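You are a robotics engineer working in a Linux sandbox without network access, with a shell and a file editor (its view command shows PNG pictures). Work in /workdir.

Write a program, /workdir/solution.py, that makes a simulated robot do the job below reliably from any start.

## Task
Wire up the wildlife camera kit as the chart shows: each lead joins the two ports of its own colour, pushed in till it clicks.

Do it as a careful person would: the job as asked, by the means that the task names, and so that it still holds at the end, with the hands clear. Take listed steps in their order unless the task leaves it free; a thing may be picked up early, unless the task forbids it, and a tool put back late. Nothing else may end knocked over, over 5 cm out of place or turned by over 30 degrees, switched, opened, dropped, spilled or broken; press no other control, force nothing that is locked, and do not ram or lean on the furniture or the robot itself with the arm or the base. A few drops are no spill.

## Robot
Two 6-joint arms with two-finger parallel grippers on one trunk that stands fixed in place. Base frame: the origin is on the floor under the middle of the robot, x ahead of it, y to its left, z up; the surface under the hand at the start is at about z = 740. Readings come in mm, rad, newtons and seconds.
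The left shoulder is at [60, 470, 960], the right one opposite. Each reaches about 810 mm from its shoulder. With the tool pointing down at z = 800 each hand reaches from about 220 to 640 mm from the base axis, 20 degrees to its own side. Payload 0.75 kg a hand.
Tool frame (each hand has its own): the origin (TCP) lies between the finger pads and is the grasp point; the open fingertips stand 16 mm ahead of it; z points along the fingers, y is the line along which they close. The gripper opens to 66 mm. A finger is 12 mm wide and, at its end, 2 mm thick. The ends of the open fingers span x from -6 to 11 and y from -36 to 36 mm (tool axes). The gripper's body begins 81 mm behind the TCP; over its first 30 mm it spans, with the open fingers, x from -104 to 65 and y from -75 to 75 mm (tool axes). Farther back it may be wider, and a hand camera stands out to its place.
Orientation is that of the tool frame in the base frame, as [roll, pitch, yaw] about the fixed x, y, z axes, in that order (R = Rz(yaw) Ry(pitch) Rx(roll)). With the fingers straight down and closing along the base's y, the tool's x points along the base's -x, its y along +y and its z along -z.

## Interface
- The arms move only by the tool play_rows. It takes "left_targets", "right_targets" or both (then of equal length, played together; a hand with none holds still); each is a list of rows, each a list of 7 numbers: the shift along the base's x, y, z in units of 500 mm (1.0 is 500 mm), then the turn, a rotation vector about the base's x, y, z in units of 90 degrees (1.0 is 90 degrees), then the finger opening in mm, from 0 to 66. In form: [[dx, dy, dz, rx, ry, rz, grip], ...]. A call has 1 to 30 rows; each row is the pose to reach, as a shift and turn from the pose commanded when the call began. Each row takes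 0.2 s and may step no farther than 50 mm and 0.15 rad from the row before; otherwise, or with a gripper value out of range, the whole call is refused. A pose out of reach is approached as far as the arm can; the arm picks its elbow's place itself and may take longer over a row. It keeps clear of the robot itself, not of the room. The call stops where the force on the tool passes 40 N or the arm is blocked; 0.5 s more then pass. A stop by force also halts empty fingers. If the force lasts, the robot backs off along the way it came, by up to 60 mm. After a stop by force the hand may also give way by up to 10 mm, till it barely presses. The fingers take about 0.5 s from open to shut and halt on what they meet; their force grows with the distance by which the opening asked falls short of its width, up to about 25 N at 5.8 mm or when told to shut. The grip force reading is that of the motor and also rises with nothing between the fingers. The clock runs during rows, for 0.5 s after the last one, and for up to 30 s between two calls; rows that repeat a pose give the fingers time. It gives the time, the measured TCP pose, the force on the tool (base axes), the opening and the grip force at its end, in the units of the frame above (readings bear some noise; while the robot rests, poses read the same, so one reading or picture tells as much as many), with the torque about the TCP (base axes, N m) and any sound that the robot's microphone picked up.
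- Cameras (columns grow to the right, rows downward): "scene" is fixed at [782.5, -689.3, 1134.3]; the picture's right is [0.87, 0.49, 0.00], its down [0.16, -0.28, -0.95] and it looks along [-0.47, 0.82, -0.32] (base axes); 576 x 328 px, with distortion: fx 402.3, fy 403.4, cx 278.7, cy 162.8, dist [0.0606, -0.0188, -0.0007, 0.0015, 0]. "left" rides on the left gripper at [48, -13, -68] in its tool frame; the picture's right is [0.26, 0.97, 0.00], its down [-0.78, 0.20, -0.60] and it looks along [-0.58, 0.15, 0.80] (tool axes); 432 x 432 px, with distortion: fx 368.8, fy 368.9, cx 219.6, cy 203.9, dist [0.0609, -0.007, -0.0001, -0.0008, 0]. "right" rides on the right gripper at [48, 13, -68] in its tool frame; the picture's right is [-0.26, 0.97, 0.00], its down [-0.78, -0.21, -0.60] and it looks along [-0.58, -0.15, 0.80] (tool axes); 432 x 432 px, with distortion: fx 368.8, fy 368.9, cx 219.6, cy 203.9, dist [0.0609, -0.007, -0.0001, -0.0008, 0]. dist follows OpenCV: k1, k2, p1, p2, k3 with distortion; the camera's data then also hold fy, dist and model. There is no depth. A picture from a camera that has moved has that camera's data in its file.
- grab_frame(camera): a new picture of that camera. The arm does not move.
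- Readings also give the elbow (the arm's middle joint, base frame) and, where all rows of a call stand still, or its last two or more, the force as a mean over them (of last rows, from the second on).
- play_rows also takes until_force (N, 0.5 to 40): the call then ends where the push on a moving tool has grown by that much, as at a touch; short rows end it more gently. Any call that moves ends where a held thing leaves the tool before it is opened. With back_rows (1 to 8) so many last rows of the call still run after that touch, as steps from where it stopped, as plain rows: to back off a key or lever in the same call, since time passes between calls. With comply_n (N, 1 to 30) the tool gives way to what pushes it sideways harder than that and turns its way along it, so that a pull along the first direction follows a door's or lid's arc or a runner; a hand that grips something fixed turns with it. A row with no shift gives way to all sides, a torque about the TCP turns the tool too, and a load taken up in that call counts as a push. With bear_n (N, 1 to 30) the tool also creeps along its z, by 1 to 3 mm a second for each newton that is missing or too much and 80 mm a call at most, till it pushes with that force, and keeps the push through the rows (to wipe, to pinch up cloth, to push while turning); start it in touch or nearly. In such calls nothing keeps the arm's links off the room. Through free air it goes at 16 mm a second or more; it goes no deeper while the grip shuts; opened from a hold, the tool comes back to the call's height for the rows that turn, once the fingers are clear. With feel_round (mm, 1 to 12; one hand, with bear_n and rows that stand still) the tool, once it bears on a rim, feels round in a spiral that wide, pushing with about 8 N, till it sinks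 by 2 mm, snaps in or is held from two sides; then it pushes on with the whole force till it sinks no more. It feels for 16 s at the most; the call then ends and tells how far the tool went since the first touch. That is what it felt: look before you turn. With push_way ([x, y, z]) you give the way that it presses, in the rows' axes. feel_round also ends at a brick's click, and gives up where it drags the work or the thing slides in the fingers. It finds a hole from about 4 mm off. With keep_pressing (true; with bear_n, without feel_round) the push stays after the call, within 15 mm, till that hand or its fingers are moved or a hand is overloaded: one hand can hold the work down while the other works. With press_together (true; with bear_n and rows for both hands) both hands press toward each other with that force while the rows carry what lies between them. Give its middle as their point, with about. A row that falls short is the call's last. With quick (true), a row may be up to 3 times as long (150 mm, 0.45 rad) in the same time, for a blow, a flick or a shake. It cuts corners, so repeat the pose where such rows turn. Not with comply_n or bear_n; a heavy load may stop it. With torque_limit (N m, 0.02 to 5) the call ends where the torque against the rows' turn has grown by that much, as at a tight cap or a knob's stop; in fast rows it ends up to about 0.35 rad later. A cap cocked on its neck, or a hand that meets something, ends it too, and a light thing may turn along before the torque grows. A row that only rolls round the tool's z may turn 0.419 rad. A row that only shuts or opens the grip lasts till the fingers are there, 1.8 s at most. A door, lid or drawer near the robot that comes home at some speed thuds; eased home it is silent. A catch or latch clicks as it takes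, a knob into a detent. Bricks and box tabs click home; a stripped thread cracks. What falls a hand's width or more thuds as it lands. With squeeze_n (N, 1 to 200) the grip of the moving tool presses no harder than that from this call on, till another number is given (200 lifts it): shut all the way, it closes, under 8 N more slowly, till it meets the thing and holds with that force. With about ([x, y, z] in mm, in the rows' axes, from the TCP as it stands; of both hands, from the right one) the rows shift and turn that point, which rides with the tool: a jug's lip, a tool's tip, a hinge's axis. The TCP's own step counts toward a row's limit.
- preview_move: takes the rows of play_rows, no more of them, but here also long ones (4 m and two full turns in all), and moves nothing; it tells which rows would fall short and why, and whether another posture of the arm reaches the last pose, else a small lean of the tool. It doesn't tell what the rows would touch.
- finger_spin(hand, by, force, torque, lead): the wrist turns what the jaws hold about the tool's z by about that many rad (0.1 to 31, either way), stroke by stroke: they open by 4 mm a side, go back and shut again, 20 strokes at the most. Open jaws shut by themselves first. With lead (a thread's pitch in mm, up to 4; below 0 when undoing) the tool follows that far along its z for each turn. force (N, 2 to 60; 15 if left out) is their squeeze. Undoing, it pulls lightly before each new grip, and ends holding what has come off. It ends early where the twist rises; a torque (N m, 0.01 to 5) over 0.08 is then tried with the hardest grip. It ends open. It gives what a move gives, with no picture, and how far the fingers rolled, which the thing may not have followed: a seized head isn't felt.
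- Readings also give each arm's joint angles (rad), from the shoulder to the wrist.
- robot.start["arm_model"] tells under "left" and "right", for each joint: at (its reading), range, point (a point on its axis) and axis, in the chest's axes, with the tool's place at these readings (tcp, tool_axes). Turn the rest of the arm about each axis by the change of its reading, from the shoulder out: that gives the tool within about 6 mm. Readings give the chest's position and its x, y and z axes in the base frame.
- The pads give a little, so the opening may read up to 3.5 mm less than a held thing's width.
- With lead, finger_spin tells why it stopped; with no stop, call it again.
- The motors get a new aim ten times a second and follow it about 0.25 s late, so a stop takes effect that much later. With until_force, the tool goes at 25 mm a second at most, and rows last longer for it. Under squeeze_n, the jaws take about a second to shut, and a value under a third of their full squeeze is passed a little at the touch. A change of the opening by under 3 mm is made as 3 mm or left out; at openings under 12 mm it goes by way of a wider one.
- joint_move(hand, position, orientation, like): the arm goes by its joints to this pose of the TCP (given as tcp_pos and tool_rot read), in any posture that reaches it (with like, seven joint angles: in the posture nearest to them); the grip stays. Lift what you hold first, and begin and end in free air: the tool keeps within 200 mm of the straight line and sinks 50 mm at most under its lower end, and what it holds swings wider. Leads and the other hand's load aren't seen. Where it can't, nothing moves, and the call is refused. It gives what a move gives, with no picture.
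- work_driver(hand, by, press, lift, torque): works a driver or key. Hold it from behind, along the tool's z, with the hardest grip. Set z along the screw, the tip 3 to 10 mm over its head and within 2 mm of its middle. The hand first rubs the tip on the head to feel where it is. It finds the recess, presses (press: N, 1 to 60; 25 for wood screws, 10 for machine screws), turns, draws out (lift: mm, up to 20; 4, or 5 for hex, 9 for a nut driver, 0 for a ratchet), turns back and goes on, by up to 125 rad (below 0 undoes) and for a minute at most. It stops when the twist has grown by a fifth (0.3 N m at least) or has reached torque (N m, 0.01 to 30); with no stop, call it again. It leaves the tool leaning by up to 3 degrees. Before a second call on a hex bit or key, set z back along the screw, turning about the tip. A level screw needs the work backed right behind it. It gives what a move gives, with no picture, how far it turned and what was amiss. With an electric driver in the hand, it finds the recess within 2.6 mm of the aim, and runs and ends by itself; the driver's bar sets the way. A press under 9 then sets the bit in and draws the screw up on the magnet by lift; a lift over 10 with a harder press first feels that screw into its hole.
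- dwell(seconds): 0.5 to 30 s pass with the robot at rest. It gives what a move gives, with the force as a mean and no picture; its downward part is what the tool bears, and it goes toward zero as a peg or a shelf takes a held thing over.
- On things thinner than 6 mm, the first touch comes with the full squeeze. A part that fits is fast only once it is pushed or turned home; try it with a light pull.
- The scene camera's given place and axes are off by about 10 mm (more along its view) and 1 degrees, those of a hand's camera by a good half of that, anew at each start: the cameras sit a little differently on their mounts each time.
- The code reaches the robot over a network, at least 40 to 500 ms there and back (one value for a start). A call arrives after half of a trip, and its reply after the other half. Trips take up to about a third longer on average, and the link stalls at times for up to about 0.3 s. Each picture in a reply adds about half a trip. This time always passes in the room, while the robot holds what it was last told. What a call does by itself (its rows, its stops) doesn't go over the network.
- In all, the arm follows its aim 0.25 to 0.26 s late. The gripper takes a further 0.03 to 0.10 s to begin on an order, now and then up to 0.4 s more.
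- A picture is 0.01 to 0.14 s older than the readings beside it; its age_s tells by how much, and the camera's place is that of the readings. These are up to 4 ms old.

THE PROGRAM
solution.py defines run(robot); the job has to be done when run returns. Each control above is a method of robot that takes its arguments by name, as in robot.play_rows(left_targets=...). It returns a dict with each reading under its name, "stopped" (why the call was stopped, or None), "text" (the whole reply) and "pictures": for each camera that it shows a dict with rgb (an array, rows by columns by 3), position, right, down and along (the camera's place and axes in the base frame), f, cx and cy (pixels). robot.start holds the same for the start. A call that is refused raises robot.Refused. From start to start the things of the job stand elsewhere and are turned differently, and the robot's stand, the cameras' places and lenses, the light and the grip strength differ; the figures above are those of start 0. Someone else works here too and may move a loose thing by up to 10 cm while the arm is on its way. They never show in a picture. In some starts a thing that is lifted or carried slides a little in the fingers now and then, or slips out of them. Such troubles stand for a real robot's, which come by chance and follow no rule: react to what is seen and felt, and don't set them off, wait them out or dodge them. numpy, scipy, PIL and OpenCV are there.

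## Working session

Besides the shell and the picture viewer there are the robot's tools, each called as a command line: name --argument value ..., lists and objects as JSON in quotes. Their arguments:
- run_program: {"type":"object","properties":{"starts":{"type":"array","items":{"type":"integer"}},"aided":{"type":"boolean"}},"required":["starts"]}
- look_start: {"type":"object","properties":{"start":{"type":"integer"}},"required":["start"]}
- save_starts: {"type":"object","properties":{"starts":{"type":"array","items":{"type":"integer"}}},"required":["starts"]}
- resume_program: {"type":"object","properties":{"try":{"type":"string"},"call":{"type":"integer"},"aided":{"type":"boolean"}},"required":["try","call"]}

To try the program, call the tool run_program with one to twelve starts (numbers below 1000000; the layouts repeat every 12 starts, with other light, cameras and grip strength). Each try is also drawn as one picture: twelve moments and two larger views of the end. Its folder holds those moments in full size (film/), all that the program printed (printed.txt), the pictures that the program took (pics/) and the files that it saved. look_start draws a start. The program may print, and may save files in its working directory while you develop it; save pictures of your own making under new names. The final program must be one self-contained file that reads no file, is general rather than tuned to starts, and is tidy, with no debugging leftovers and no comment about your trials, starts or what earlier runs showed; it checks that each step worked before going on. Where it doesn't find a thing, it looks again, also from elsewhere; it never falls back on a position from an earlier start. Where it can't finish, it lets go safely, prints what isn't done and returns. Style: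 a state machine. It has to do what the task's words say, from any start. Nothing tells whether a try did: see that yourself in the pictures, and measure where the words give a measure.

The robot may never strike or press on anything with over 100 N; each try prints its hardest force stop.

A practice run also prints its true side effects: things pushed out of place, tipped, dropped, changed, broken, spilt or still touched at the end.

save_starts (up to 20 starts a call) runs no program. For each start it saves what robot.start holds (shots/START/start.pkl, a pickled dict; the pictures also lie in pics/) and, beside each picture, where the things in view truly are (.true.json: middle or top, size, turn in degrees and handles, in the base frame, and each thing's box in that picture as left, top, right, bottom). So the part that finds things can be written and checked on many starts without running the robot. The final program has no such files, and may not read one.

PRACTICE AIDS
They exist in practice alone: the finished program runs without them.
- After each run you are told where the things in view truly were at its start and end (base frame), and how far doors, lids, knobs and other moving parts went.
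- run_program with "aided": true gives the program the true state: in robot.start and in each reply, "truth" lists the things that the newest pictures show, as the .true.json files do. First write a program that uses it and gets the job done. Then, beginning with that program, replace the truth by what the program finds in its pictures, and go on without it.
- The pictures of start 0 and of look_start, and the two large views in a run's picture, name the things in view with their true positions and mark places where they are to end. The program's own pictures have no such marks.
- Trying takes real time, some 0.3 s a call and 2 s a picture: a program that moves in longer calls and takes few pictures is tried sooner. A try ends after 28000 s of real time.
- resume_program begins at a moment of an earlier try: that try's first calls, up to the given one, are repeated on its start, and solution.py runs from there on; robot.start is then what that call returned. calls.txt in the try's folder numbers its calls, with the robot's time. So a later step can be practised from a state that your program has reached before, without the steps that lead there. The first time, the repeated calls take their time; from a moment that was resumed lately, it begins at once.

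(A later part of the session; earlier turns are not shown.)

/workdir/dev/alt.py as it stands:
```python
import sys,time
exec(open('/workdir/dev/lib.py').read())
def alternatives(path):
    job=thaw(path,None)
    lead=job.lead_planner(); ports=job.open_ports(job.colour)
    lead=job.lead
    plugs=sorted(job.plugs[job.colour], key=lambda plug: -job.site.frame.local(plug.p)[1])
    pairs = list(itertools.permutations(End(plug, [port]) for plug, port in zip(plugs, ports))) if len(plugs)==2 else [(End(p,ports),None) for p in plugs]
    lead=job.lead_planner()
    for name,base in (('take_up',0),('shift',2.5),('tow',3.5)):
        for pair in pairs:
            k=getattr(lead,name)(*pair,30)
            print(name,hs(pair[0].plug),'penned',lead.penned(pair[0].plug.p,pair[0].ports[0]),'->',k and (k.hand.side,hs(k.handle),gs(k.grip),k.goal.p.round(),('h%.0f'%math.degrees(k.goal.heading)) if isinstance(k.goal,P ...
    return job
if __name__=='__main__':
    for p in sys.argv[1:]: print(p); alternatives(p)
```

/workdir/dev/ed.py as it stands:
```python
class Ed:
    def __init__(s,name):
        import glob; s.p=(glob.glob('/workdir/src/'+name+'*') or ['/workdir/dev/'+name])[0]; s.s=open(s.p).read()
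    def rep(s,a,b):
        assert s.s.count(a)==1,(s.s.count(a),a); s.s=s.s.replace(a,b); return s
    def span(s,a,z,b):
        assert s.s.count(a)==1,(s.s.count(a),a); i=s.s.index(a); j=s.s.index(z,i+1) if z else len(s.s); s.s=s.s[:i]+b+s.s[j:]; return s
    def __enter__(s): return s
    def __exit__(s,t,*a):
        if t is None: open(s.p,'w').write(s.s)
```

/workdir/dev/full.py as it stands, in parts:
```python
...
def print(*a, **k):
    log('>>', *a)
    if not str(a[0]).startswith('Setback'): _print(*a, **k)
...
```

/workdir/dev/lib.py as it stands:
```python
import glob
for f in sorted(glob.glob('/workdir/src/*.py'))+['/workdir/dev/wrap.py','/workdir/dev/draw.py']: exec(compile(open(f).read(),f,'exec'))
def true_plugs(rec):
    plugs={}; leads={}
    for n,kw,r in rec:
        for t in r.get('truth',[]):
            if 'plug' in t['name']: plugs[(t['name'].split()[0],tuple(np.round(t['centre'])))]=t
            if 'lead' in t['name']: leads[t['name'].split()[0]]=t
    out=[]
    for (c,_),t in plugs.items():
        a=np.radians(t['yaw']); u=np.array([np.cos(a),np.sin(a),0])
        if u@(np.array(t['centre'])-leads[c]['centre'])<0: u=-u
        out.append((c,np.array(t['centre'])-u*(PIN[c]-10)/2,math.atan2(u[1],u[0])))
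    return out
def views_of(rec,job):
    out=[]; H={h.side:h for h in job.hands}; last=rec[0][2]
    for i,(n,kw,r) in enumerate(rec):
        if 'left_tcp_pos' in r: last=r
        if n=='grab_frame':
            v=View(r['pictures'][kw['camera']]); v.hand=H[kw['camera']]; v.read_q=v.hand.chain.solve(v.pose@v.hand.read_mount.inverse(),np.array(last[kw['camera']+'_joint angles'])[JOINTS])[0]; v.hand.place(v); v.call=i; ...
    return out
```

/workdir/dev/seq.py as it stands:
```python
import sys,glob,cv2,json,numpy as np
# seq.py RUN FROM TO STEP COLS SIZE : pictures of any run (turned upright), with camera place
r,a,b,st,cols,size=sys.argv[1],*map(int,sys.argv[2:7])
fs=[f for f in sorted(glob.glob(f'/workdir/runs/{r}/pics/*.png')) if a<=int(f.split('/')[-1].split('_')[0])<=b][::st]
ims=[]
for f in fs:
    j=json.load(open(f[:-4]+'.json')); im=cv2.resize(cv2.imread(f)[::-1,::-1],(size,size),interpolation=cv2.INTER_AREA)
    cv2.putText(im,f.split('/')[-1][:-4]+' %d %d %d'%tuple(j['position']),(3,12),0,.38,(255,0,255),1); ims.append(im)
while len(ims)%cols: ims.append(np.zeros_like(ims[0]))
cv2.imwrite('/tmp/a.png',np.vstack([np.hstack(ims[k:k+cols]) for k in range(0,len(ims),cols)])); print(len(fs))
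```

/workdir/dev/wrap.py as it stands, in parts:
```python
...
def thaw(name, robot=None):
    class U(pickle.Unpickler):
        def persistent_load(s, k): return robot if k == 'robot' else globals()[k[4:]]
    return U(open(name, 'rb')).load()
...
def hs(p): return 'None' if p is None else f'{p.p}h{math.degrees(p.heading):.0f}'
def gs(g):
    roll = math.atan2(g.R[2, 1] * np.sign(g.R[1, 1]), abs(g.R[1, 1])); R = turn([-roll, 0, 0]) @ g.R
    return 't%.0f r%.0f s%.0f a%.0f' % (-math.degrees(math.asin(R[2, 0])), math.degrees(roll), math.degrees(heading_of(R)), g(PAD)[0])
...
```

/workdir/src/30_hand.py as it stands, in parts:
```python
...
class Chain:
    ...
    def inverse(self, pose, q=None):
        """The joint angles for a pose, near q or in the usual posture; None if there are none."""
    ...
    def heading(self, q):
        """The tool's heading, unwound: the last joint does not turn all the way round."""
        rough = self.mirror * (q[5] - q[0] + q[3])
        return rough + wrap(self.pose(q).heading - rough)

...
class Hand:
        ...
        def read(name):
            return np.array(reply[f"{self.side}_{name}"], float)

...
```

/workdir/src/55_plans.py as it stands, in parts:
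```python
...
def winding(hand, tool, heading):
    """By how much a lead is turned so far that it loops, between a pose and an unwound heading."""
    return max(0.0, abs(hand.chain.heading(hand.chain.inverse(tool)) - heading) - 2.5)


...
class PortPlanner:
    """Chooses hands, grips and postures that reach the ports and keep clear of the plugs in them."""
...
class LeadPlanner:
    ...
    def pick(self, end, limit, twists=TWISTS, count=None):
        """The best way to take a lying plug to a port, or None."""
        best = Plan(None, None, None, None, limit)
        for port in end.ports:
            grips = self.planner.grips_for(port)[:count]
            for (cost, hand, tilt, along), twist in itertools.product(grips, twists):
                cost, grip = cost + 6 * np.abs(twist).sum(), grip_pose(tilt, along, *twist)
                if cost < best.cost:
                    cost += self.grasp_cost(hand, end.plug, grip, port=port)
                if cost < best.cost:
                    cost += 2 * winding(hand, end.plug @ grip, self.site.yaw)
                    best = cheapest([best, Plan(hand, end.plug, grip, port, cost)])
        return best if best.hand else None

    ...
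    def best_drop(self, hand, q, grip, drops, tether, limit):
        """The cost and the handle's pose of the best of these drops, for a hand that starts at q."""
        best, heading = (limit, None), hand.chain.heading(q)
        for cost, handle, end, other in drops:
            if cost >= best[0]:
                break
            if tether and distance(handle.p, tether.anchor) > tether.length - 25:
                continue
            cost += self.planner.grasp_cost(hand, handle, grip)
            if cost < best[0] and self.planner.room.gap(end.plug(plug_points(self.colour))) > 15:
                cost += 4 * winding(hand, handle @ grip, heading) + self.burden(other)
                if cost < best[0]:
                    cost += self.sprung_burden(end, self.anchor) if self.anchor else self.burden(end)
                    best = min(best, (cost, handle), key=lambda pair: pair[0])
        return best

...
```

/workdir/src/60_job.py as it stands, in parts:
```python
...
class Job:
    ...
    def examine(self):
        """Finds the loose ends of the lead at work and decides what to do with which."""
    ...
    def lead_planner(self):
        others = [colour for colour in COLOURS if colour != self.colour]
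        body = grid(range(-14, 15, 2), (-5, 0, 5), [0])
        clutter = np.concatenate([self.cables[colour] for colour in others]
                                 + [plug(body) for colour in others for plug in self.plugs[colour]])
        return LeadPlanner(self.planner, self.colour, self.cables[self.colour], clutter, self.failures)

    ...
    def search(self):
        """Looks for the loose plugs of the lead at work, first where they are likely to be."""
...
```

resume_program --try "046_start51" --call 204 --aided true

```text
start 51: the program ran to its end; ended at 450 s after 72 calls; force stops 1, the hardest at 45 N; side effects: none; picture: runs/049_start51/film.png
truly, at the start (base frame, mm): blue lead middle [309.0, 36.0, 744.0]; blue plug middle [424.0, 142.0, 747.0], turned -141.0 degrees; yellow lead middle [465.0, 12.0, 744.0]; yellow plug middle [596.0, 182.0, 747.0], turned -134.0 degrees; yellow plug middle [337.0, -160.0, 748.0], turned -129.0 degrees; red lead middle [332.0, -45.0, 744.0]; red plug middle [456.0, 64.0, 747.0], turned -137.0 degrees; green lead middle [382.0, -88.0, 743.0]; green plug middle [529.0, 55.0, 747.0], turned -139.0 degrees; green plug middle [231.0, -227.0, 747.0], turned -138.0 degrees
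truly, at the end (base frame, mm): blue lead middle [309.0, 36.0, 744.0]; yellow lead middle [499.0, 114.0, 757.0]; yellow plug middle [654.0, 124.0, 776.0], turned 101.0 degrees; yellow plug middle [491.0, -40.0, 776.0], turned 46.0 degrees; red lead middle [332.0, -45.0, 744.0]; red plug middle [456.0, 64.0, 747.0], turned -139.0 degrees; green lead middle [249.0, -145.0, 766.0]; green plug middle [365.0, -19.0, 751.0], turned -89.0 degrees; green plug middle [221.0, -298.0, 776.0], turned 45.0 degrees
watchdog
setbacks 2
calls 276 sim 450 real 194 s cpu 28
```

```bash
cd /workdir; sed -n '1,45p' runs/047_start48/log.txt | cut -c1-170; for r in 048 049; do echo == $r; grep -v "track\|  scan" runs/${r}_start51/log.txt | cut -c1-190; done
```

```text
[311 0s] choose yellow left
   plan regrip yellow left [223.1 294.4 776. ]h45 t20 r0 s-0 a-3 -> [236.3 307.6 776. ]  cost 2.9 | plugs []
[311 0s] regrip yellow left
     313 track [-1.8 -0.6  2.3]r[-21.4   0.    0. ] sh 1.00 n 26 rms 0.26
     316 track [-0.7 -1.   1.4]r[ 0.5 -0.   0. ] sh 1.00 n 27 rms 0.22
     319 track [ 0.4 -0.6  0.8]r[-1.2 -0.   0. ] sh 0.90 n 19 rms 0.16
   320 grasped [ 0.3  0.  11.2]r[   0.  -160.2    0. ] w 13.9 wanted [ 0.5  0.  11. ]r[   0. -160.    0.]
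[320 562s] push yellow left
     321 tip [24.2 -0.1 -0.1] F [-7.  -4.5 -2.4] w 13.9 ff 2
     322 tip [24.2 -0.1 -0.1] F [-8.7 -3.3  1.7] w 13.9 ff 4
     323 tip [24.2 -0.1 -0.1] F [-7.4  1.4  0.8] w 13.9 ff 7
     324 tip [24.7 -0.1 -0.2] F [-7.6  4.9  3.3] w 13.9 ff 10
     325 tip [25.7  0.1 -0.1] F [-13.4  -5.9  -5.2] w 13.9 ff 12
  !![326 play_rows] heard: snap
     326 tip [27.4  0.1 -0. ] F [-11.4   5.2   5.4] w 13.9 ff 14
[326 569s] release yellow left
     327 tip [27.2  0.1  0.1] F [-0.8 -0.1  0.2] w 13.9 ff 0
     328 tip [27.2  0.1  0.1] F [-0.3  0.7 -2.5] w 13.9 ff 0
   330 released [-15.   0.   0.]r[26.4  0.   0. ] True
[330 574s] choose yellow left
[330 574s] examine yellow left
   332 scan [405.2   1.5 759. ] left {'y': 1, 'r': 0, 'b': 2, 'g': 0}
   plan take_up yellow right [358.4 -41.  747.8]h-49 t30 r0 s-0 a-8 -> [399.7 144.1 776.1]  cost 0.0 | plugs ['[358.4 -41.  747.8]h-49']
[332 578s] take_up yellow left
     336 track [-0.5 -2.   0.7]r[-0.1  0.   0.2] sh 1.00 n 38 rms 0.30
     339 track [-0.1  0.1  0. ]r[0.  0.1 0.2] sh 1.00 n 42 rms 0.16
     342 track [ 0.2  0.3 -0.3]r[-0.4  0.  -0.1] sh 1.00 n 44 rms 0.21
   343 grasped [-1.9  0.  17.8]r[   0.  -150.1    0. ] w 13.9 wanted [-1.7  0.  16.8]r[   0. -150.    0.]
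[344 602s] dress yellow right
     345 track [0.3 0.1 0.7]r[-0.3 -0.   0.5] sh 0.85 n 23 rms 0.26
   345 hold [-2.5  0.1 17.3]r[  -0.8 -150.1   -0.2] w 13.9
   348 dressed [438.5 -12.6 803.7]h-25 len 350.9 F [-2.8 -2.7  1.7]
[348 608s] carry yellow right
     349 track [-0.1  0.   0.1]r[0.1 0.  0.3] sh 1.00 n 28 rms 0.22
   349 hold [-2.5  0.1 17.2]r[  -1.2 -150.1    0.1] w 13.9
     351 tip [-23.5   6.1  -6.9] F [ 1.6 -0.   2.1] w 13.9 
     352 track [-0.  -0.1  0.1]r[ 0.  -0.1 -0.6] sh 1.00 n 28 rms 0.22
   352 hold [-2.5 -0.  17.2]r[  -0.3 -150.2   -0.1] w 13.9
   352 sight True [-0.8  0.2  0.9] tip [-22.7   5.2  -7.7]
   entry [0. 0.] 0.0
[352 617s] enter yellow right
     353 tip [-7.3 -4.2 -3.2] F [-10.   -3.5   1.8] w 13.9 
     354 tip [-5.  -1.2 -1.9] F [-10.2  -3.3   0.9] w 13.9 
     355 tip [-3.7  1.3  0.1] F [10.1  3.  -4.2] w 13.9 
     356 tip [-4.3  1.   0.2] F [12.7  4.2 -4.1] w 13.9 
== 048
[189 0s] enter green right
     190 tip [-7.7  3.8  0.3] F [-1.6  5.7 -5.2] w 13.9 
     191 tip [-4.6  2.5 -0.3] F [-0.   6.6 -4. ] w 13.9 
     192 tip [-3.8  1.2  0.1] F [-2.   6.3 -4.4] w 13.9 
   193 sight True [-0.6  1.1  0.2] tip [-3.7  1.2  0.5]
     194 tip [-3.3  1.1  0.3] F [-0.6 -2.7  2.2] w 13.9 
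     195 tip [-2.3 -0.5 -1.2] F [-1.3 -0.6  2.5] w 13.9 
     196 tip [-1.7 -0.  -0.1] F [-2.6  6.7 -3.7] w 13.9 
     197 tip [0.1 1.5 0.4] F [-2.7  8.1 -3.6] w 13.9 
     198 tip [0.5 1.5 0.6] F [-1.7 -2.9  2.4] w 13.9 ff 1
     199 tip [0.8 1.5 0.4] F [-5.8  9.5  1.7] w 13.9 ff 3
     200 tip [1.1 1.7 0.2] F [-6.1  8.1 -2.3] w 13.9 ff 4
     201 tip [1.5 1.7 0.2] F [-8.5  5.  -0.1] w 13.9 ff 6
     202 tip [4.4 1.4 0.4] F [-9.2  7.2 -4.2] w 13.9 ff 8
     203 tip [5.  1.8 0.1] F [-9.4  4.5 -3.8] w 13.9 ff 8
     204 tip [ 3.7 -3.1  0. ] F [  7.5 -19.2   4.4] w 14.6 
[204 327s] push green right
     205 tip [ 4.3 -1.4 -0.7] F [-6.2  6.6 -6.1] w 13.9 ff 2
     206 tip [ 4.3 -1.2 -0.7] F [-8.  -5.9  3.8] w 13.9 ff 4
     207 tip [ 4.3 -1.1 -0.7] F [-9.7  2.9 -1.8] w 13.9 ff 7
     208 tip [ 4.3 -0.9 -0.8] F [-9.3  5.6 -4.9] w 13.9 ff 8
     209 tip [ 4.6 -0.7 -0.5] F [-6.5 -5.7  4.3] w 13.9 ff 8
     210 tip [ 4.8 -0.2 -0.5] F [-9.4  5.  -5.1] w 13.9 ff 8
     211 tip [ 4.7 -0.3 -0.5] F [-9.5 -6.   5.3] w 13.9 ff 9
     212 tip [ 5.1 -0.3 -0.7] F [-11.5   5.2  -3. ] w 13.9 ff 10
     213 tip [6.5 0.1 0.8] F [-10.3  -5.3   8.8] w 13.9 ff 10
     214 tip [6.4 0.  0.7] F [-11.7   5.5  -4.5] w 13.9 ff 10
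     215 tip [6.4 0.1 0.5] F [-12.3   3.6  -4.9] w 13.9 ff 10
     216 tip [6.7 0.3 0.8] F [-11.4  -3.8   4.7] w 13.9 ff 11
     217 tip [6.7 0.4 0.7] F [-14.1   6.1  -2.2] w 13.9 ff 12
     218 tip [7.  0.3 0.1] F [-12.3  -1.4  -3.4] w 13.9 ff 12
     219 tip [ 7.3  0.3 -0.7] F [-13.2   6.1  -7.3] w 13.9 ff 13
     220 tip [7.6 0.9 2.5] F [-13.1  -3.1  15.8] w 13.9 ff 13
     221 tip [7.7 1.  2.5] F [-17.1   7.2   6.4] w 13.9 ff 15
     222 tip [7.7 1.  2.5] F [-20.    7.6   6.5] w 13.9 ff 18
     223 tip [7.6 1.1 2.5] F [-23.8   5.5   6.2] w 13.9 ff 20
     224 tip [7.6 1.1 2.5] F [-22.9   1.4   8.8] w 13.9 ff 23
     225 tip [7.6 1.2 2.4] F [-26.8   4.5   8.6] w 13.9 ff 26
     226 tip [7.7 1.3 2.4] F [-29.2   5.4   9.4] w 13.9 ff 28
     227 tip [7.6 1.3 2.4] F [-31.2   4.    9.6] w 13.9 ff 30
  !![228 play_rows] heard: snap
     228 tip [12.7  1.5  1.4] F [-22.6   5.8  -8.1] w 13.9 ff 30
[228 352s] release green right
     229 tip [12.7  1.1  1.8] F [-0.2 -3.  -1.8] w 13.9 ff 0
     230 tip [12.7  1.1  1.8] F [ 0.3 -2.1 -2.9] w 13.9 ff 0
   232 released [-15.   0.   0.]r[-45.   0.   0.] True
[232 357s] choose green right
[232 357s] examine green right
   234 scan [457.2 -37.3 755.5] right {'y': 0, 'r': 2, 'b': 2, 'g': 1}
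   plan tow green right [ 377.7 -147.5  742.5]h37 t42 r0 s-60 a-2 -> [323.7 -16.  742.5] h-28 cost 6.6 | plugs ['[ 427.6 -102.6  748.1]h41']
[234 361s] tow green right
     237 cable [-0.   1.2  0. ]r[ 0.   0.  -5.7]
     239 cable [ 0. -1.  0.]r[ 0.   0.  -5.7]
   244 touched [-1.   1.6 -3.7] F [-3.4 -5.5  7.7]
>> Setback in tow: the fingers did not get the green cable alone
[246 386s] recover green right
[246 386s] free_hand green right
[249 390s] choose green right
[249 390s] examine green right
   251 scan [ 359.  -130.3  775.5] right {'y': 0, 'r': 2, 'b': 2, 'g': 1}
   253 scan [361.1  -3.6 740. ] right {'y': 0, 'r': 2, 'b': 2, 'g': 1}
   255 scan [ 249.  -117.8  740. ] right {'y': 0, 'r': 2, 'b': 2, 'g': 1}
   259 scan [473.1 110.7 740. ] left {'y': 0, 'r': 2, 'b': 2, 'g': 1}
   263 scan [ 137.  -232.1  740. ] right {'y': 0, 'r': 2, 'b': 2, 'g': 1}
   267 scan [585.1 224.9 740. ] left {'y': 0, 'r': 2, 'b': 2, 'g': 1}
>> Setback in examine: no hand can get at the green lead
[267 432s] recover green left
[267 432s] free_hand green left
[267 432s] choose green left
>> watchdog
>> calls 267 sim 432 real 155 s cpu 23
== 049
[204 0s] recover green right
     205 tip [ 3.4 -3.5 -1. ] F [ 7.9  2.4 -5.5] w 14.6 
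  !![206 play_rows] stopped in row 5 (right hand): the held thing left the tool; the commanded pose is now the measured one
>> Setback in recover: the right hand was stopped: stopped in row 5 (right hand): the held thing left the tool; the commanded pose is now the measured one
[206 331s] free_hand green right
[209 334s] choose green right
[209 334s] inspect green right
   217 inspected green [-23.9   0.    0. ]r[24.7  0.   0. ] False
[217 353s] choose green right
   plan regrip green right [ 220.2 -292.   776. ]h-44 t20 r0 s-0 a-8 -> [ 237.3 -308.8  776. ]  cost 4.0 | plugs []
[217 353s] regrip green right
   226 grasped [-3.2  0.  10.4]r[   0.  -159.8    0. ] w 13.9 wanted [-4.2  0.  12.7]r[   0. -160.    0.]
[226 364s] push green right
     227 tip [ 6.6 -0.2  0.1] F [-6.3  6.7 -5.9] w 13.9 ff 2
     228 tip [ 7.  -0.2  0.1] F [-6.2  2.6  1.8] w 13.9 ff 4
     229 tip [ 7.2 -0.2  0.1] F [-7.2 -1.5  4.2] w 13.9 ff 7
     230 tip [ 7.5 -0.3 -0.3] F [-8.2  5.4 -5.6] w 13.9 ff 8
     231 tip [ 7.8 -0.2  0.5] F [-7.2 -4.1  5. ] w 13.9 ff 8
     232 tip [ 8.  -0.3  0.1] F [-10.    4.1  -5.7] w 13.9 ff 8
     233 tip [ 8.3 -0.4  0.5] F [-10.7  -6.6   2.9] w 13.9 ff 11
     234 tip [ 9.  -0.2  0.3] F [-13.7   6.6  -5.2] w 13.9 ff 14
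     235 tip [ 9.3 -0.2  0.9] F [-14.8  -5.3   4.1] w 13.9 ff 16
     236 tip [10.  -0.2  0.6] F [-18.2   7.7  -5.2] w 13.9 ff 18
     237 tip [11.4 -0.1  1. ] F [-16.9  -4.4   3.7] w 13.9 ff 21
  !![238 play_rows] heard: snap
     238 tip [13.9 -0.1  0.6] F [-19.9   8.6  -8. ] w 13.9 ff 21
[238 376s] release green right
     239 tip [13.9 -0.5  1. ] F [-1.   2.3  0.2] w 13.9 ff 0
     240 tip [13.9 -0.5  1. ] F [ 0.9  0.7 -1.2] w 13.9 ff 0
   242 released [-15.   0.   0.]r[-49.9   0.    0. ] True
[242 381s] choose green right
[242 381s] examine green right
   244 scan [ 250.  -208.4  798.2] right {'y': 0, 'r': 2, 'b': 2, 'g': 0}
   246 scan [457.2 -37.3 755.5] right {'y': 0, 'r': 2, 'b': 2, 'g': 1}
   plan tow green right [ 374.9 -151.   742.5]h35 t42 r0 s-60 a-2 -> [323.7 -16.  742.5] h-28 cost 6.9 | plugs ['[ 425.2 -105.3  748.8]h42']
[246 388s] tow green right
     249 cable [0.  1.2 0. ]r[ 0.   0.  -3.8]
     251 cable None
>> Setback in tow: the green cable is not where it was seen
[251 409s] recover green right
[251 409s] free_hand green right
[254 413s] choose green right
[254 413s] examine green right
   256 scan [ 425.2 -105.3  748.8] right {'y': 0, 'r': 2, 'b': 2, 'g': 1}
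   plan tow green right [ 378.8 -147.3  742.5]h36 t30 r0 s-45 a-2 -> [323.7 -16.  742.5] h-28 cost 7.5 | plugs ['[ 424.9 -105.6  747.8]h42']
[256 417s] tow green right
     259 cable [0. 1. 0.]r[ 0.   0.  -1.8]
     262 cable [ 0.  -0.2  0. ]r[ 0.   0.  -2.4]
   269 touched [-0.7 -0.3 -0. ] F [-2.7 -3.1  6.8]
[273 445s] leave green right
[276 450s] choose green right
>> watchdog
>> calls 276 sim 450 real 194 s cpu 28
```

```bash
cd /workdir && sed -n '/^def find_cable/,/^def track_plug/p' src/20_vision.py; python3 dev/pics.py 048_start51 3 420 234 237 239 251 253 255 off=189; python3 dev/seq.py 2>&1 | tail -1; cat dev/draw.py | head -40
```

```text
def find_cable(view, colour, plugs):
    """Points that have a lead's colour but are not on these plugs, taken to lie on the table."""
    mask = view.mask(colour)
    for plug in plugs:
        mask *= 1 - view.shadow(plug(grid(*[(-1, 1)] * 3) * (BODY + 2)))
    points = view.at_height(2 * np.argwhere(mask[::2, ::2])[:, ::-1], CABLE_Z)
    return points[view.scale(points) > 0.6]


def crossings(view):
    """For each pair of leads, the area in which the first one is seen to lie across the second."""
    masks = {colour: view.mask(colour) for colour in COLOURS}
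    disc = cv2.getStructuringElement(cv2.MORPH_ELLIPSE, (31, 31))
    gaps = {colour: cv2.morphologyEx(cv2.dilate(mask, np.ones((3, 3))), cv2.MORPH_CLOSE, disc)
            - cv2.dilate(mask, np.ones((3, 3))) for colour, mask in masks.items()}
    return Counter({(upper, lower): (masks[upper] * gaps[lower]).sum()
                    for upper, lower in itertools.permutations(COLOURS, 2)})


def follow_cable(points, plug):
    """Frames along the cable behind a plug, x toward it, each with the length of lead up to it."""
    here, length = plug.stepped([-22, 0, 0]).at_height(CABLE_Z), 22.0
    while length < 260:
        x, y, _ = here.local(points).T
        step, bend = np.hypot(x, y), np.abs(np.arctan2(y, -x))
        ahead = (step > 10) & (step < 28) & (bend < 1.0)
        if not ahead.any():
            return
        spot = points[ahead][np.argmin((step / 12 + 2 * bend)[ahead])]
        for _ in range(2):
            spot = points[distance(points, spot) < 4.5].mean(0)
        here, length = pointing(spot, here.p), length + max(5, distance(spot, here.p))
        yield here, length


def track_cable(view, colour, guess):
    """The frame of a stretch of cable near a guess, or None."""
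    mask, lines = view.mask(colour), grid((0, -5, 5), np.arange(-9, 10, 1.5), [0])[:, [1, 0, 2]]
    frames = [guess.stepped([0, y, 0], [0, 0, yaw])
              for y, yaw in grid(np.arange(-12, 12.1, 0.5), np.arange(-4, 5) / 10)]
    filled = sample(mask, np.array([view.project(frame(lines)) for frame in frames]))
    middle, *flanks = filled.reshape(len(frames), 3, -1).mean(2).T
    contrast = middle - np.maximum(*flanks)
    if contrast.max() < 0.6:
        return None
    best = frames[contrast.argmax()]
    steps = [best.way_to(frame) for frame, value in zip(frames, contrast)
             if value > contrast.max() - 0.1 and distance(frame.p, best.p) < 5]
    return best.moved(*np.mean(steps, 0).reshape(2, 3))


def track_plug(view, colour, guess, hidden, sigmas, shifts=NO_POINTS, turns=NO_POINTS):
IndexError: list index out of range
from PIL import Image
def canvas(v,k=2):
    return np.ascontiguousarray(cv2.resize(v.rgb.clip(0,255).astype(np.uint8),None,fx=k,fy=k,interpolation=cv2.INTER_CUBIC))
def dots(im,uv,col,k=2,r=1):
    for q in np.atleast_2d(uv):
        if np.abs(q).max()<5000: cv2.circle(im,tuple(int(x) for x in np.round((q+.5)*k-.5)),r,col,-1)
def tile(ims,out,cols=3,size=None):
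    ims=[i[::-1,::-1] for i in ims]
    while len(ims)%cols: ims.append(np.zeros_like(ims[0]))
    W=Image.fromarray(np.vstack([np.hstack(ims[i:i+cols]) for i in range(0,len(ims),cols)]))
    if size: W=W.resize((size,int(size*W.size[1]/W.size[0])),Image.LANCZOS)
    W.save(out)
```

View /tmp/a.png

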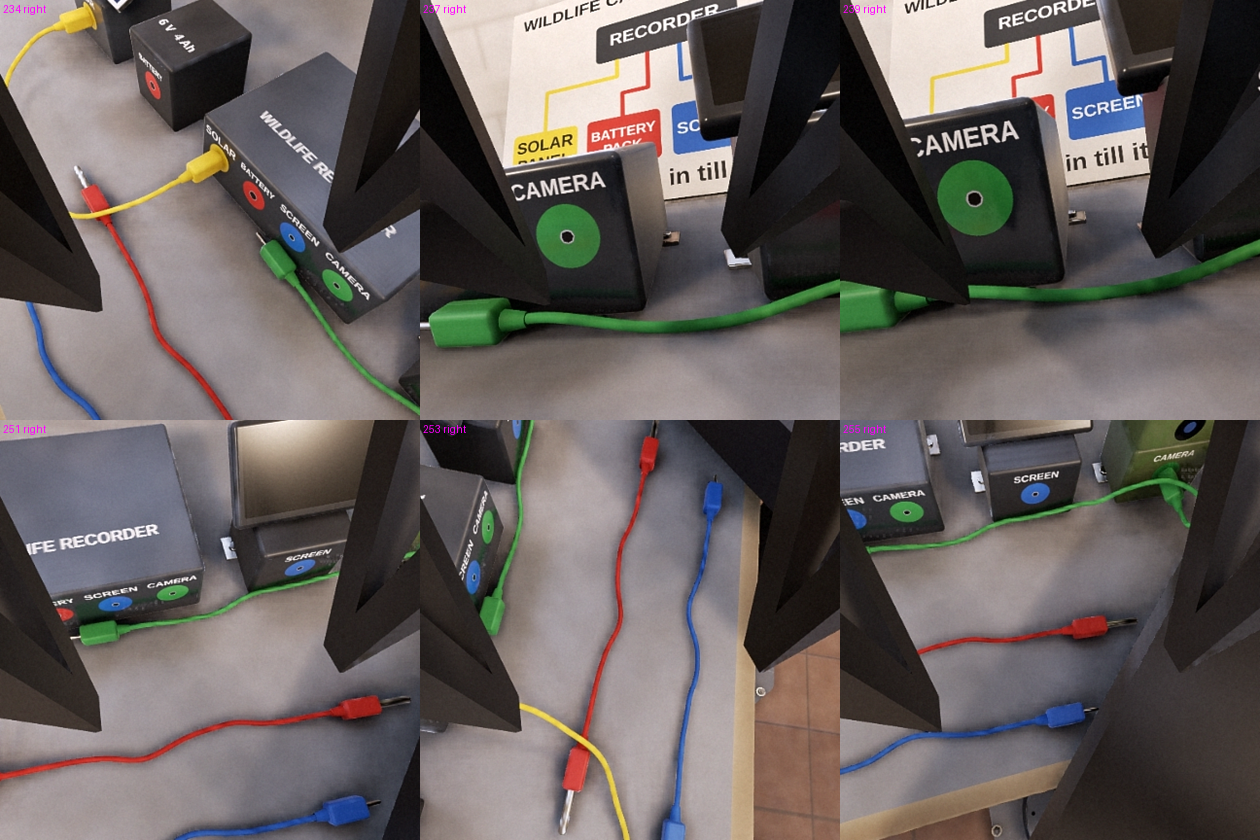

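```bash
cd /workdir && rm -f dev/RESUME && python3 - <<'E'
import sys; sys.path.insert(0,'dev')
from ed import Ed
with Ed('55') as e:
    e.rep('''    """By how much a lead is turned so far that it loops, between a pose and an unwound heading."""
    return max(0.0, abs(hand.chain.heading(hand.chain.inverse(tool)) - heading) - 2.5)''',
'''    """The cost of turning a lead so far that it loops, between a pose and an unwound heading."""
    return 5 * max(0.0, abs(hand.chain.heading(hand.chain.inverse(tool)) - heading) - 2.5)''')
    e.rep("cost += 2 * winding(","cost += winding(")
    e.rep("cost += 4 * winding(","cost += winding(")
with Ed('alt.py') as e:
    e.rep("    lead=job.lead_planner(); ports","    job.planner=PortPlanner(job.site,job.hands); lead=job.lead_planner(); ports")
E
python3 dev/alt.py runs/046_start48/job_272_take_up.pkl runs/046_start51/job_173_take_up.pkl runs/046_start49/job_287_tow.pkl runs/046_start49/job_310_take_up.pkl 2>&1 | cut -c1-200
```

```text
runs/046_start48/job_272_take_up.pkl
take_up [238.3 112.1 747.8]h132 penned False -> ('left', '[238.3 112.1 747.8]h132', 't0 r16 s-0 a-3', array([236., 308., 776.]), '', 'cost 7.8')
take_up [ 513.2 -194.1  748.1]h-48 penned False -> ('right', '[ 513.2 -194.1  748.1]h-48', 't30 r-16 s-0 a-3', array([400., 144., 776.]), '', 'cost 17.7')
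shift [238.3 112.1 747.8]h132 penned False -> ('right', '[238.3 112.1 747.8]h132', 't30 r0 s-0 a-2', array([362.,  56., 748.]), 'h91', 'cost 9.3')
shift [ 513.2 -194.1  748.1]h-48 penned False -> ('right', '[ 513.2 -194.1  748.1]h-48', 't15 r0 s-0 a4', array([ 615., -235.,  748.]), 'h-43', 'cost 9.7')
tow [238.3 112.1 747.8]h132 penned False -> ('right', '[267.6  80.6 742.5]h130', 't15 r0 s-0 a-1', array([368.,  12., 742.]), 'h95', 'cost 10.7')
tow [ 513.2 -194.1  748.1]h-48 penned False -> ('right', '[ 454.9 -131.2  742.5]h-41', 't0 r0 s-0 a1', array([ 602., -298.,  742.]), 'h130', 'cost 24.6')
runs/046_start51/job_173_take_up.pkl
take_up [534.6  58.2 748.3]h44 penned True -> ('left', '[534.6  58.2 748.3]h44', 't20 r-16 s-0 a-8', array([ 403., -140.,  776.]), '', 'cost 28.0')
take_up [ 238.6 -225.8  748.1]h-135 penned False -> ('right', '[ 238.6 -225.8  748.1]h-135', 't20 r0 s-14 a-3', array([ 237., -309.,  776.]), '', 'cost 20.7')
shift [534.6  58.2 748.3]h44 penned True -> ('left', '[534.6  58.2 748.3]h44', 't0 r-20 s-0 a-2', array([588., 215., 748.]), 'h52', 'cost 19.6')
shift [ 238.6 -225.8  748.1]h-135 penned False -> ('right', '[ 238.6 -225.8  748.1]h-135', 't-15 r-0 s180 a-2', array([ 259., -198.,  748.]), 'h-106', 'cost 15.2')
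tow [534.6  58.2 748.3]h44 penned True -> ('left', '[503.6  25.3 742.5]h38', 't-30 r0 s45 a3', array([520., 184., 742.]), 'h56', 'cost 21.7')
tow [ 238.6 -225.8  748.1]h-135 penned False -> ('right', '[ 285.5 -179.9  742.5]h-134', 't0 r-0 s180 a-1', array([ 289., -129.,  742.]), 'h-111', 'cost 16.5')
runs/046_start49/job_287_tow.pkl
take_up [305.8  73.1 747.4]h124 penned True -> ('left', '[305.8  73.1 747.4]h124', 't20 r0 s-14 a3', array([240., 307., 776.]), '', 'cost 20.2')
take_up [ 586.2 -222.1  748.2]h-41 penned False -> ('right', '[ 586.2 -222.1  748.2]h-41', 't30 r0 s-0 a-8', array([404., 142., 776.]), '', 'cost 17.4')
shift [305.8  73.1 747.4]h124 penned True -> ('right', '[305.8  73.1 747.4]h124', 't15 r0 s-0 a-2', array([328.,  16., 748.]), 'h97', 'cost 16.1')
shift [ 586.2 -222.1  748.2]h-41 penned False -> ('right', '[ 586.2 -222.1  748.2]h-41', 't15 r0 s-0 a-2', array([ 624., -281.,  748.]), 'h-48', 'cost 9.3')
tow [305.8  73.1 747.4]h124 penned True -> ('right', '[332.2  38.5 742.5]h123', 't0 r0 s-0 a1', array([333., -28., 742.]), 'h102', 'cost 6.3')
tow [ 586.2 -222.1  748.2]h-41 penned False -> ('right', '[ 554.6 -191.9  742.5]h-41', 't15 r-0 s135 a1', array([ 575., -231.,  742.]), 'h-49', 'cost 20.6')
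runs/046_start49/job_310_take_up.pkl
take_up [332.6 124.1 747.8]h102 penned True -> ('left', '[332.6 124.1 747.8]h102', 't20 r0 s-0 a3', array([240., 307., 776.]), '', 'cost 10.7')
take_up [ 558.9 -203.2  748.6]h-48 penned False -> ('right', '[ 558.9 -203.2  748.6]h-48', 't30 r0 s-0 a3', array([404., 142., 776.]), '', 'cost 20.6')
shift [332.6 124.1 747.8]h102 penned True -> ('left', '[332.6 124.1 747.8]h102', 't0 r0 s-0 a-2', array([278.,  66., 748.]), 'h84', 'cost 15.2')
shift [ 558.9 -203.2  748.6]h-48 penned False -> ('right', '[ 558.9 -203.2  748.6]h-48', 't0 r0 s-0 a-2', array([ 605., -300.,  748.]), 'h-57', 'cost 10.0')
tow [332.6 124.1 747.8]h102 penned True -> ('right', '[353.6  31.4 742.5]h110', 't0 r0 s-0 a1', array([358., -52., 742.]), 'h98', 'cost 9.9')
tow [ 558.9 -203.2  748.6]h-48 penned False -> ('right', '[ 525.6 -165.   742.5]h-37', 't0 r0 s-0 a1', array([ 600., -256.,  742.]), 'h-55', 'cost 23.4')
```

```bash
cd /workdir && cat > dev/replan.py <<'E'
# replan.py RUNPREFIX...: where the present planner would choose otherwise than the run did
import sys,re
exec(open('/workdir/dev/lib.py').read())
def desc(name,k): return f"{name} {k.hand.side} {hs(k.handle)} {gs(k.grip)} -> {k.goal.p.round()} "+(('h%.0f'%math.degrees(k.goal.heading)) if isinstance(k.goal,Pose) else '')
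for pre in sys.argv[1:]:
  for run in sorted(glob.glob('/workdir/runs/'+pre+'*')):
    for f in sorted(glob.glob(run+'/job_*_*.pkl'),key=lambda f:int(f.split('_')[-2 if 'take_up' not in f else -3])):
        if not re.search('_(take_up|shift|tow)',f): continue
        job=thaw(f,None); old=desc(job.next_state,job.plan); oc=job.plan.cost
        job.planner=PortPlanner(job.site,job.hands); job.search=lambda:None; job.scan=lambda s:None
        job.used[job.colour,job.next_state]-=1
        try: st=job.examine().__name__; new=desc(st,job.plan)
        except Setback as e: new=str(e)
        if new!=old: print(run[-10:],job.call,job.colour,'\n   was',old,'%.1f'%oc,'\n   now',new,'%.1f'%job.plan.cost,flush=True)
E
(timeout 560 python3 dev/replan.py 045 > /tmp/r45.txt 2>&1 &) ; timeout 560 python3 dev/replan.py 046_start5[0478] 046_start49 > /tmp/r46.txt 2>&1; sleep 5; cat /tmp/r45.txt /tmp/r46.txt | cut -c1-160
```

```text
45_start55 324 yellow 
   was shift right [237.7  72.6 747.8]h132 t30 r0 s-0 a-2 -> [307. 143. 748.] h85 1.5 
   now shift right [237.7  72.6 747.8]h132 t30 r0 s-0 a-2 -> [299.  37. 748.] h98 2.8
45_start55 349 yellow 
   was take_up left [305.9 145.8 748.5]h89 t10 r0 s-0 a-8 -> [238. 301. 776.]  0.1 
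   now tow right [314.4  36.8 742.5]h113 t0 r0 s-0 a1 -> [378. -82. 742.] h108 4.9
46_start54 227 green 
   was take_up right [392.4  83.2 748. ]h76 t20 r0 s-0 a-8 -> [474. -21. 776.]  4.3 
   now tow left [382.2  40.3 742.5]h74 t0 r0 s-0 a1 -> [358.  12. 742.] h68 1.2
46_start58 279 yellow 
   was shift right [399.4 -96.9 747.9]h-51 t0 r0 s-0 a-2 -> [ 582. -220.  748.] h-52 7.6 
   now shift right [399.4 -96.9 747.9]h-51 t0 r0 s-0 a-2 -> [ 612. -289.  748.] h-54 8.2
46_start49 287 yellow 
   was tow right [332.2  38.5 742.5]h123 t15 r0 s-0 a-1 -> [341.  79. 742.] h99 1.7 
   now tow right [332.2  38.5 742.5]h123 t0 r0 s-0 a1 -> [333. -28. 742.] h102 2.8
46_start49 310 yellow 
   was take_up left [332.6 124.1 747.8]h102 t20 r0 s-0 a3 -> [240. 307. 776.]  2.2 
   now shift right [ 558.9 -203.2  748.6]h-48 t0 r0 s-0 a-2 -> [ 605. -300.  748.] h-57 7.5
```

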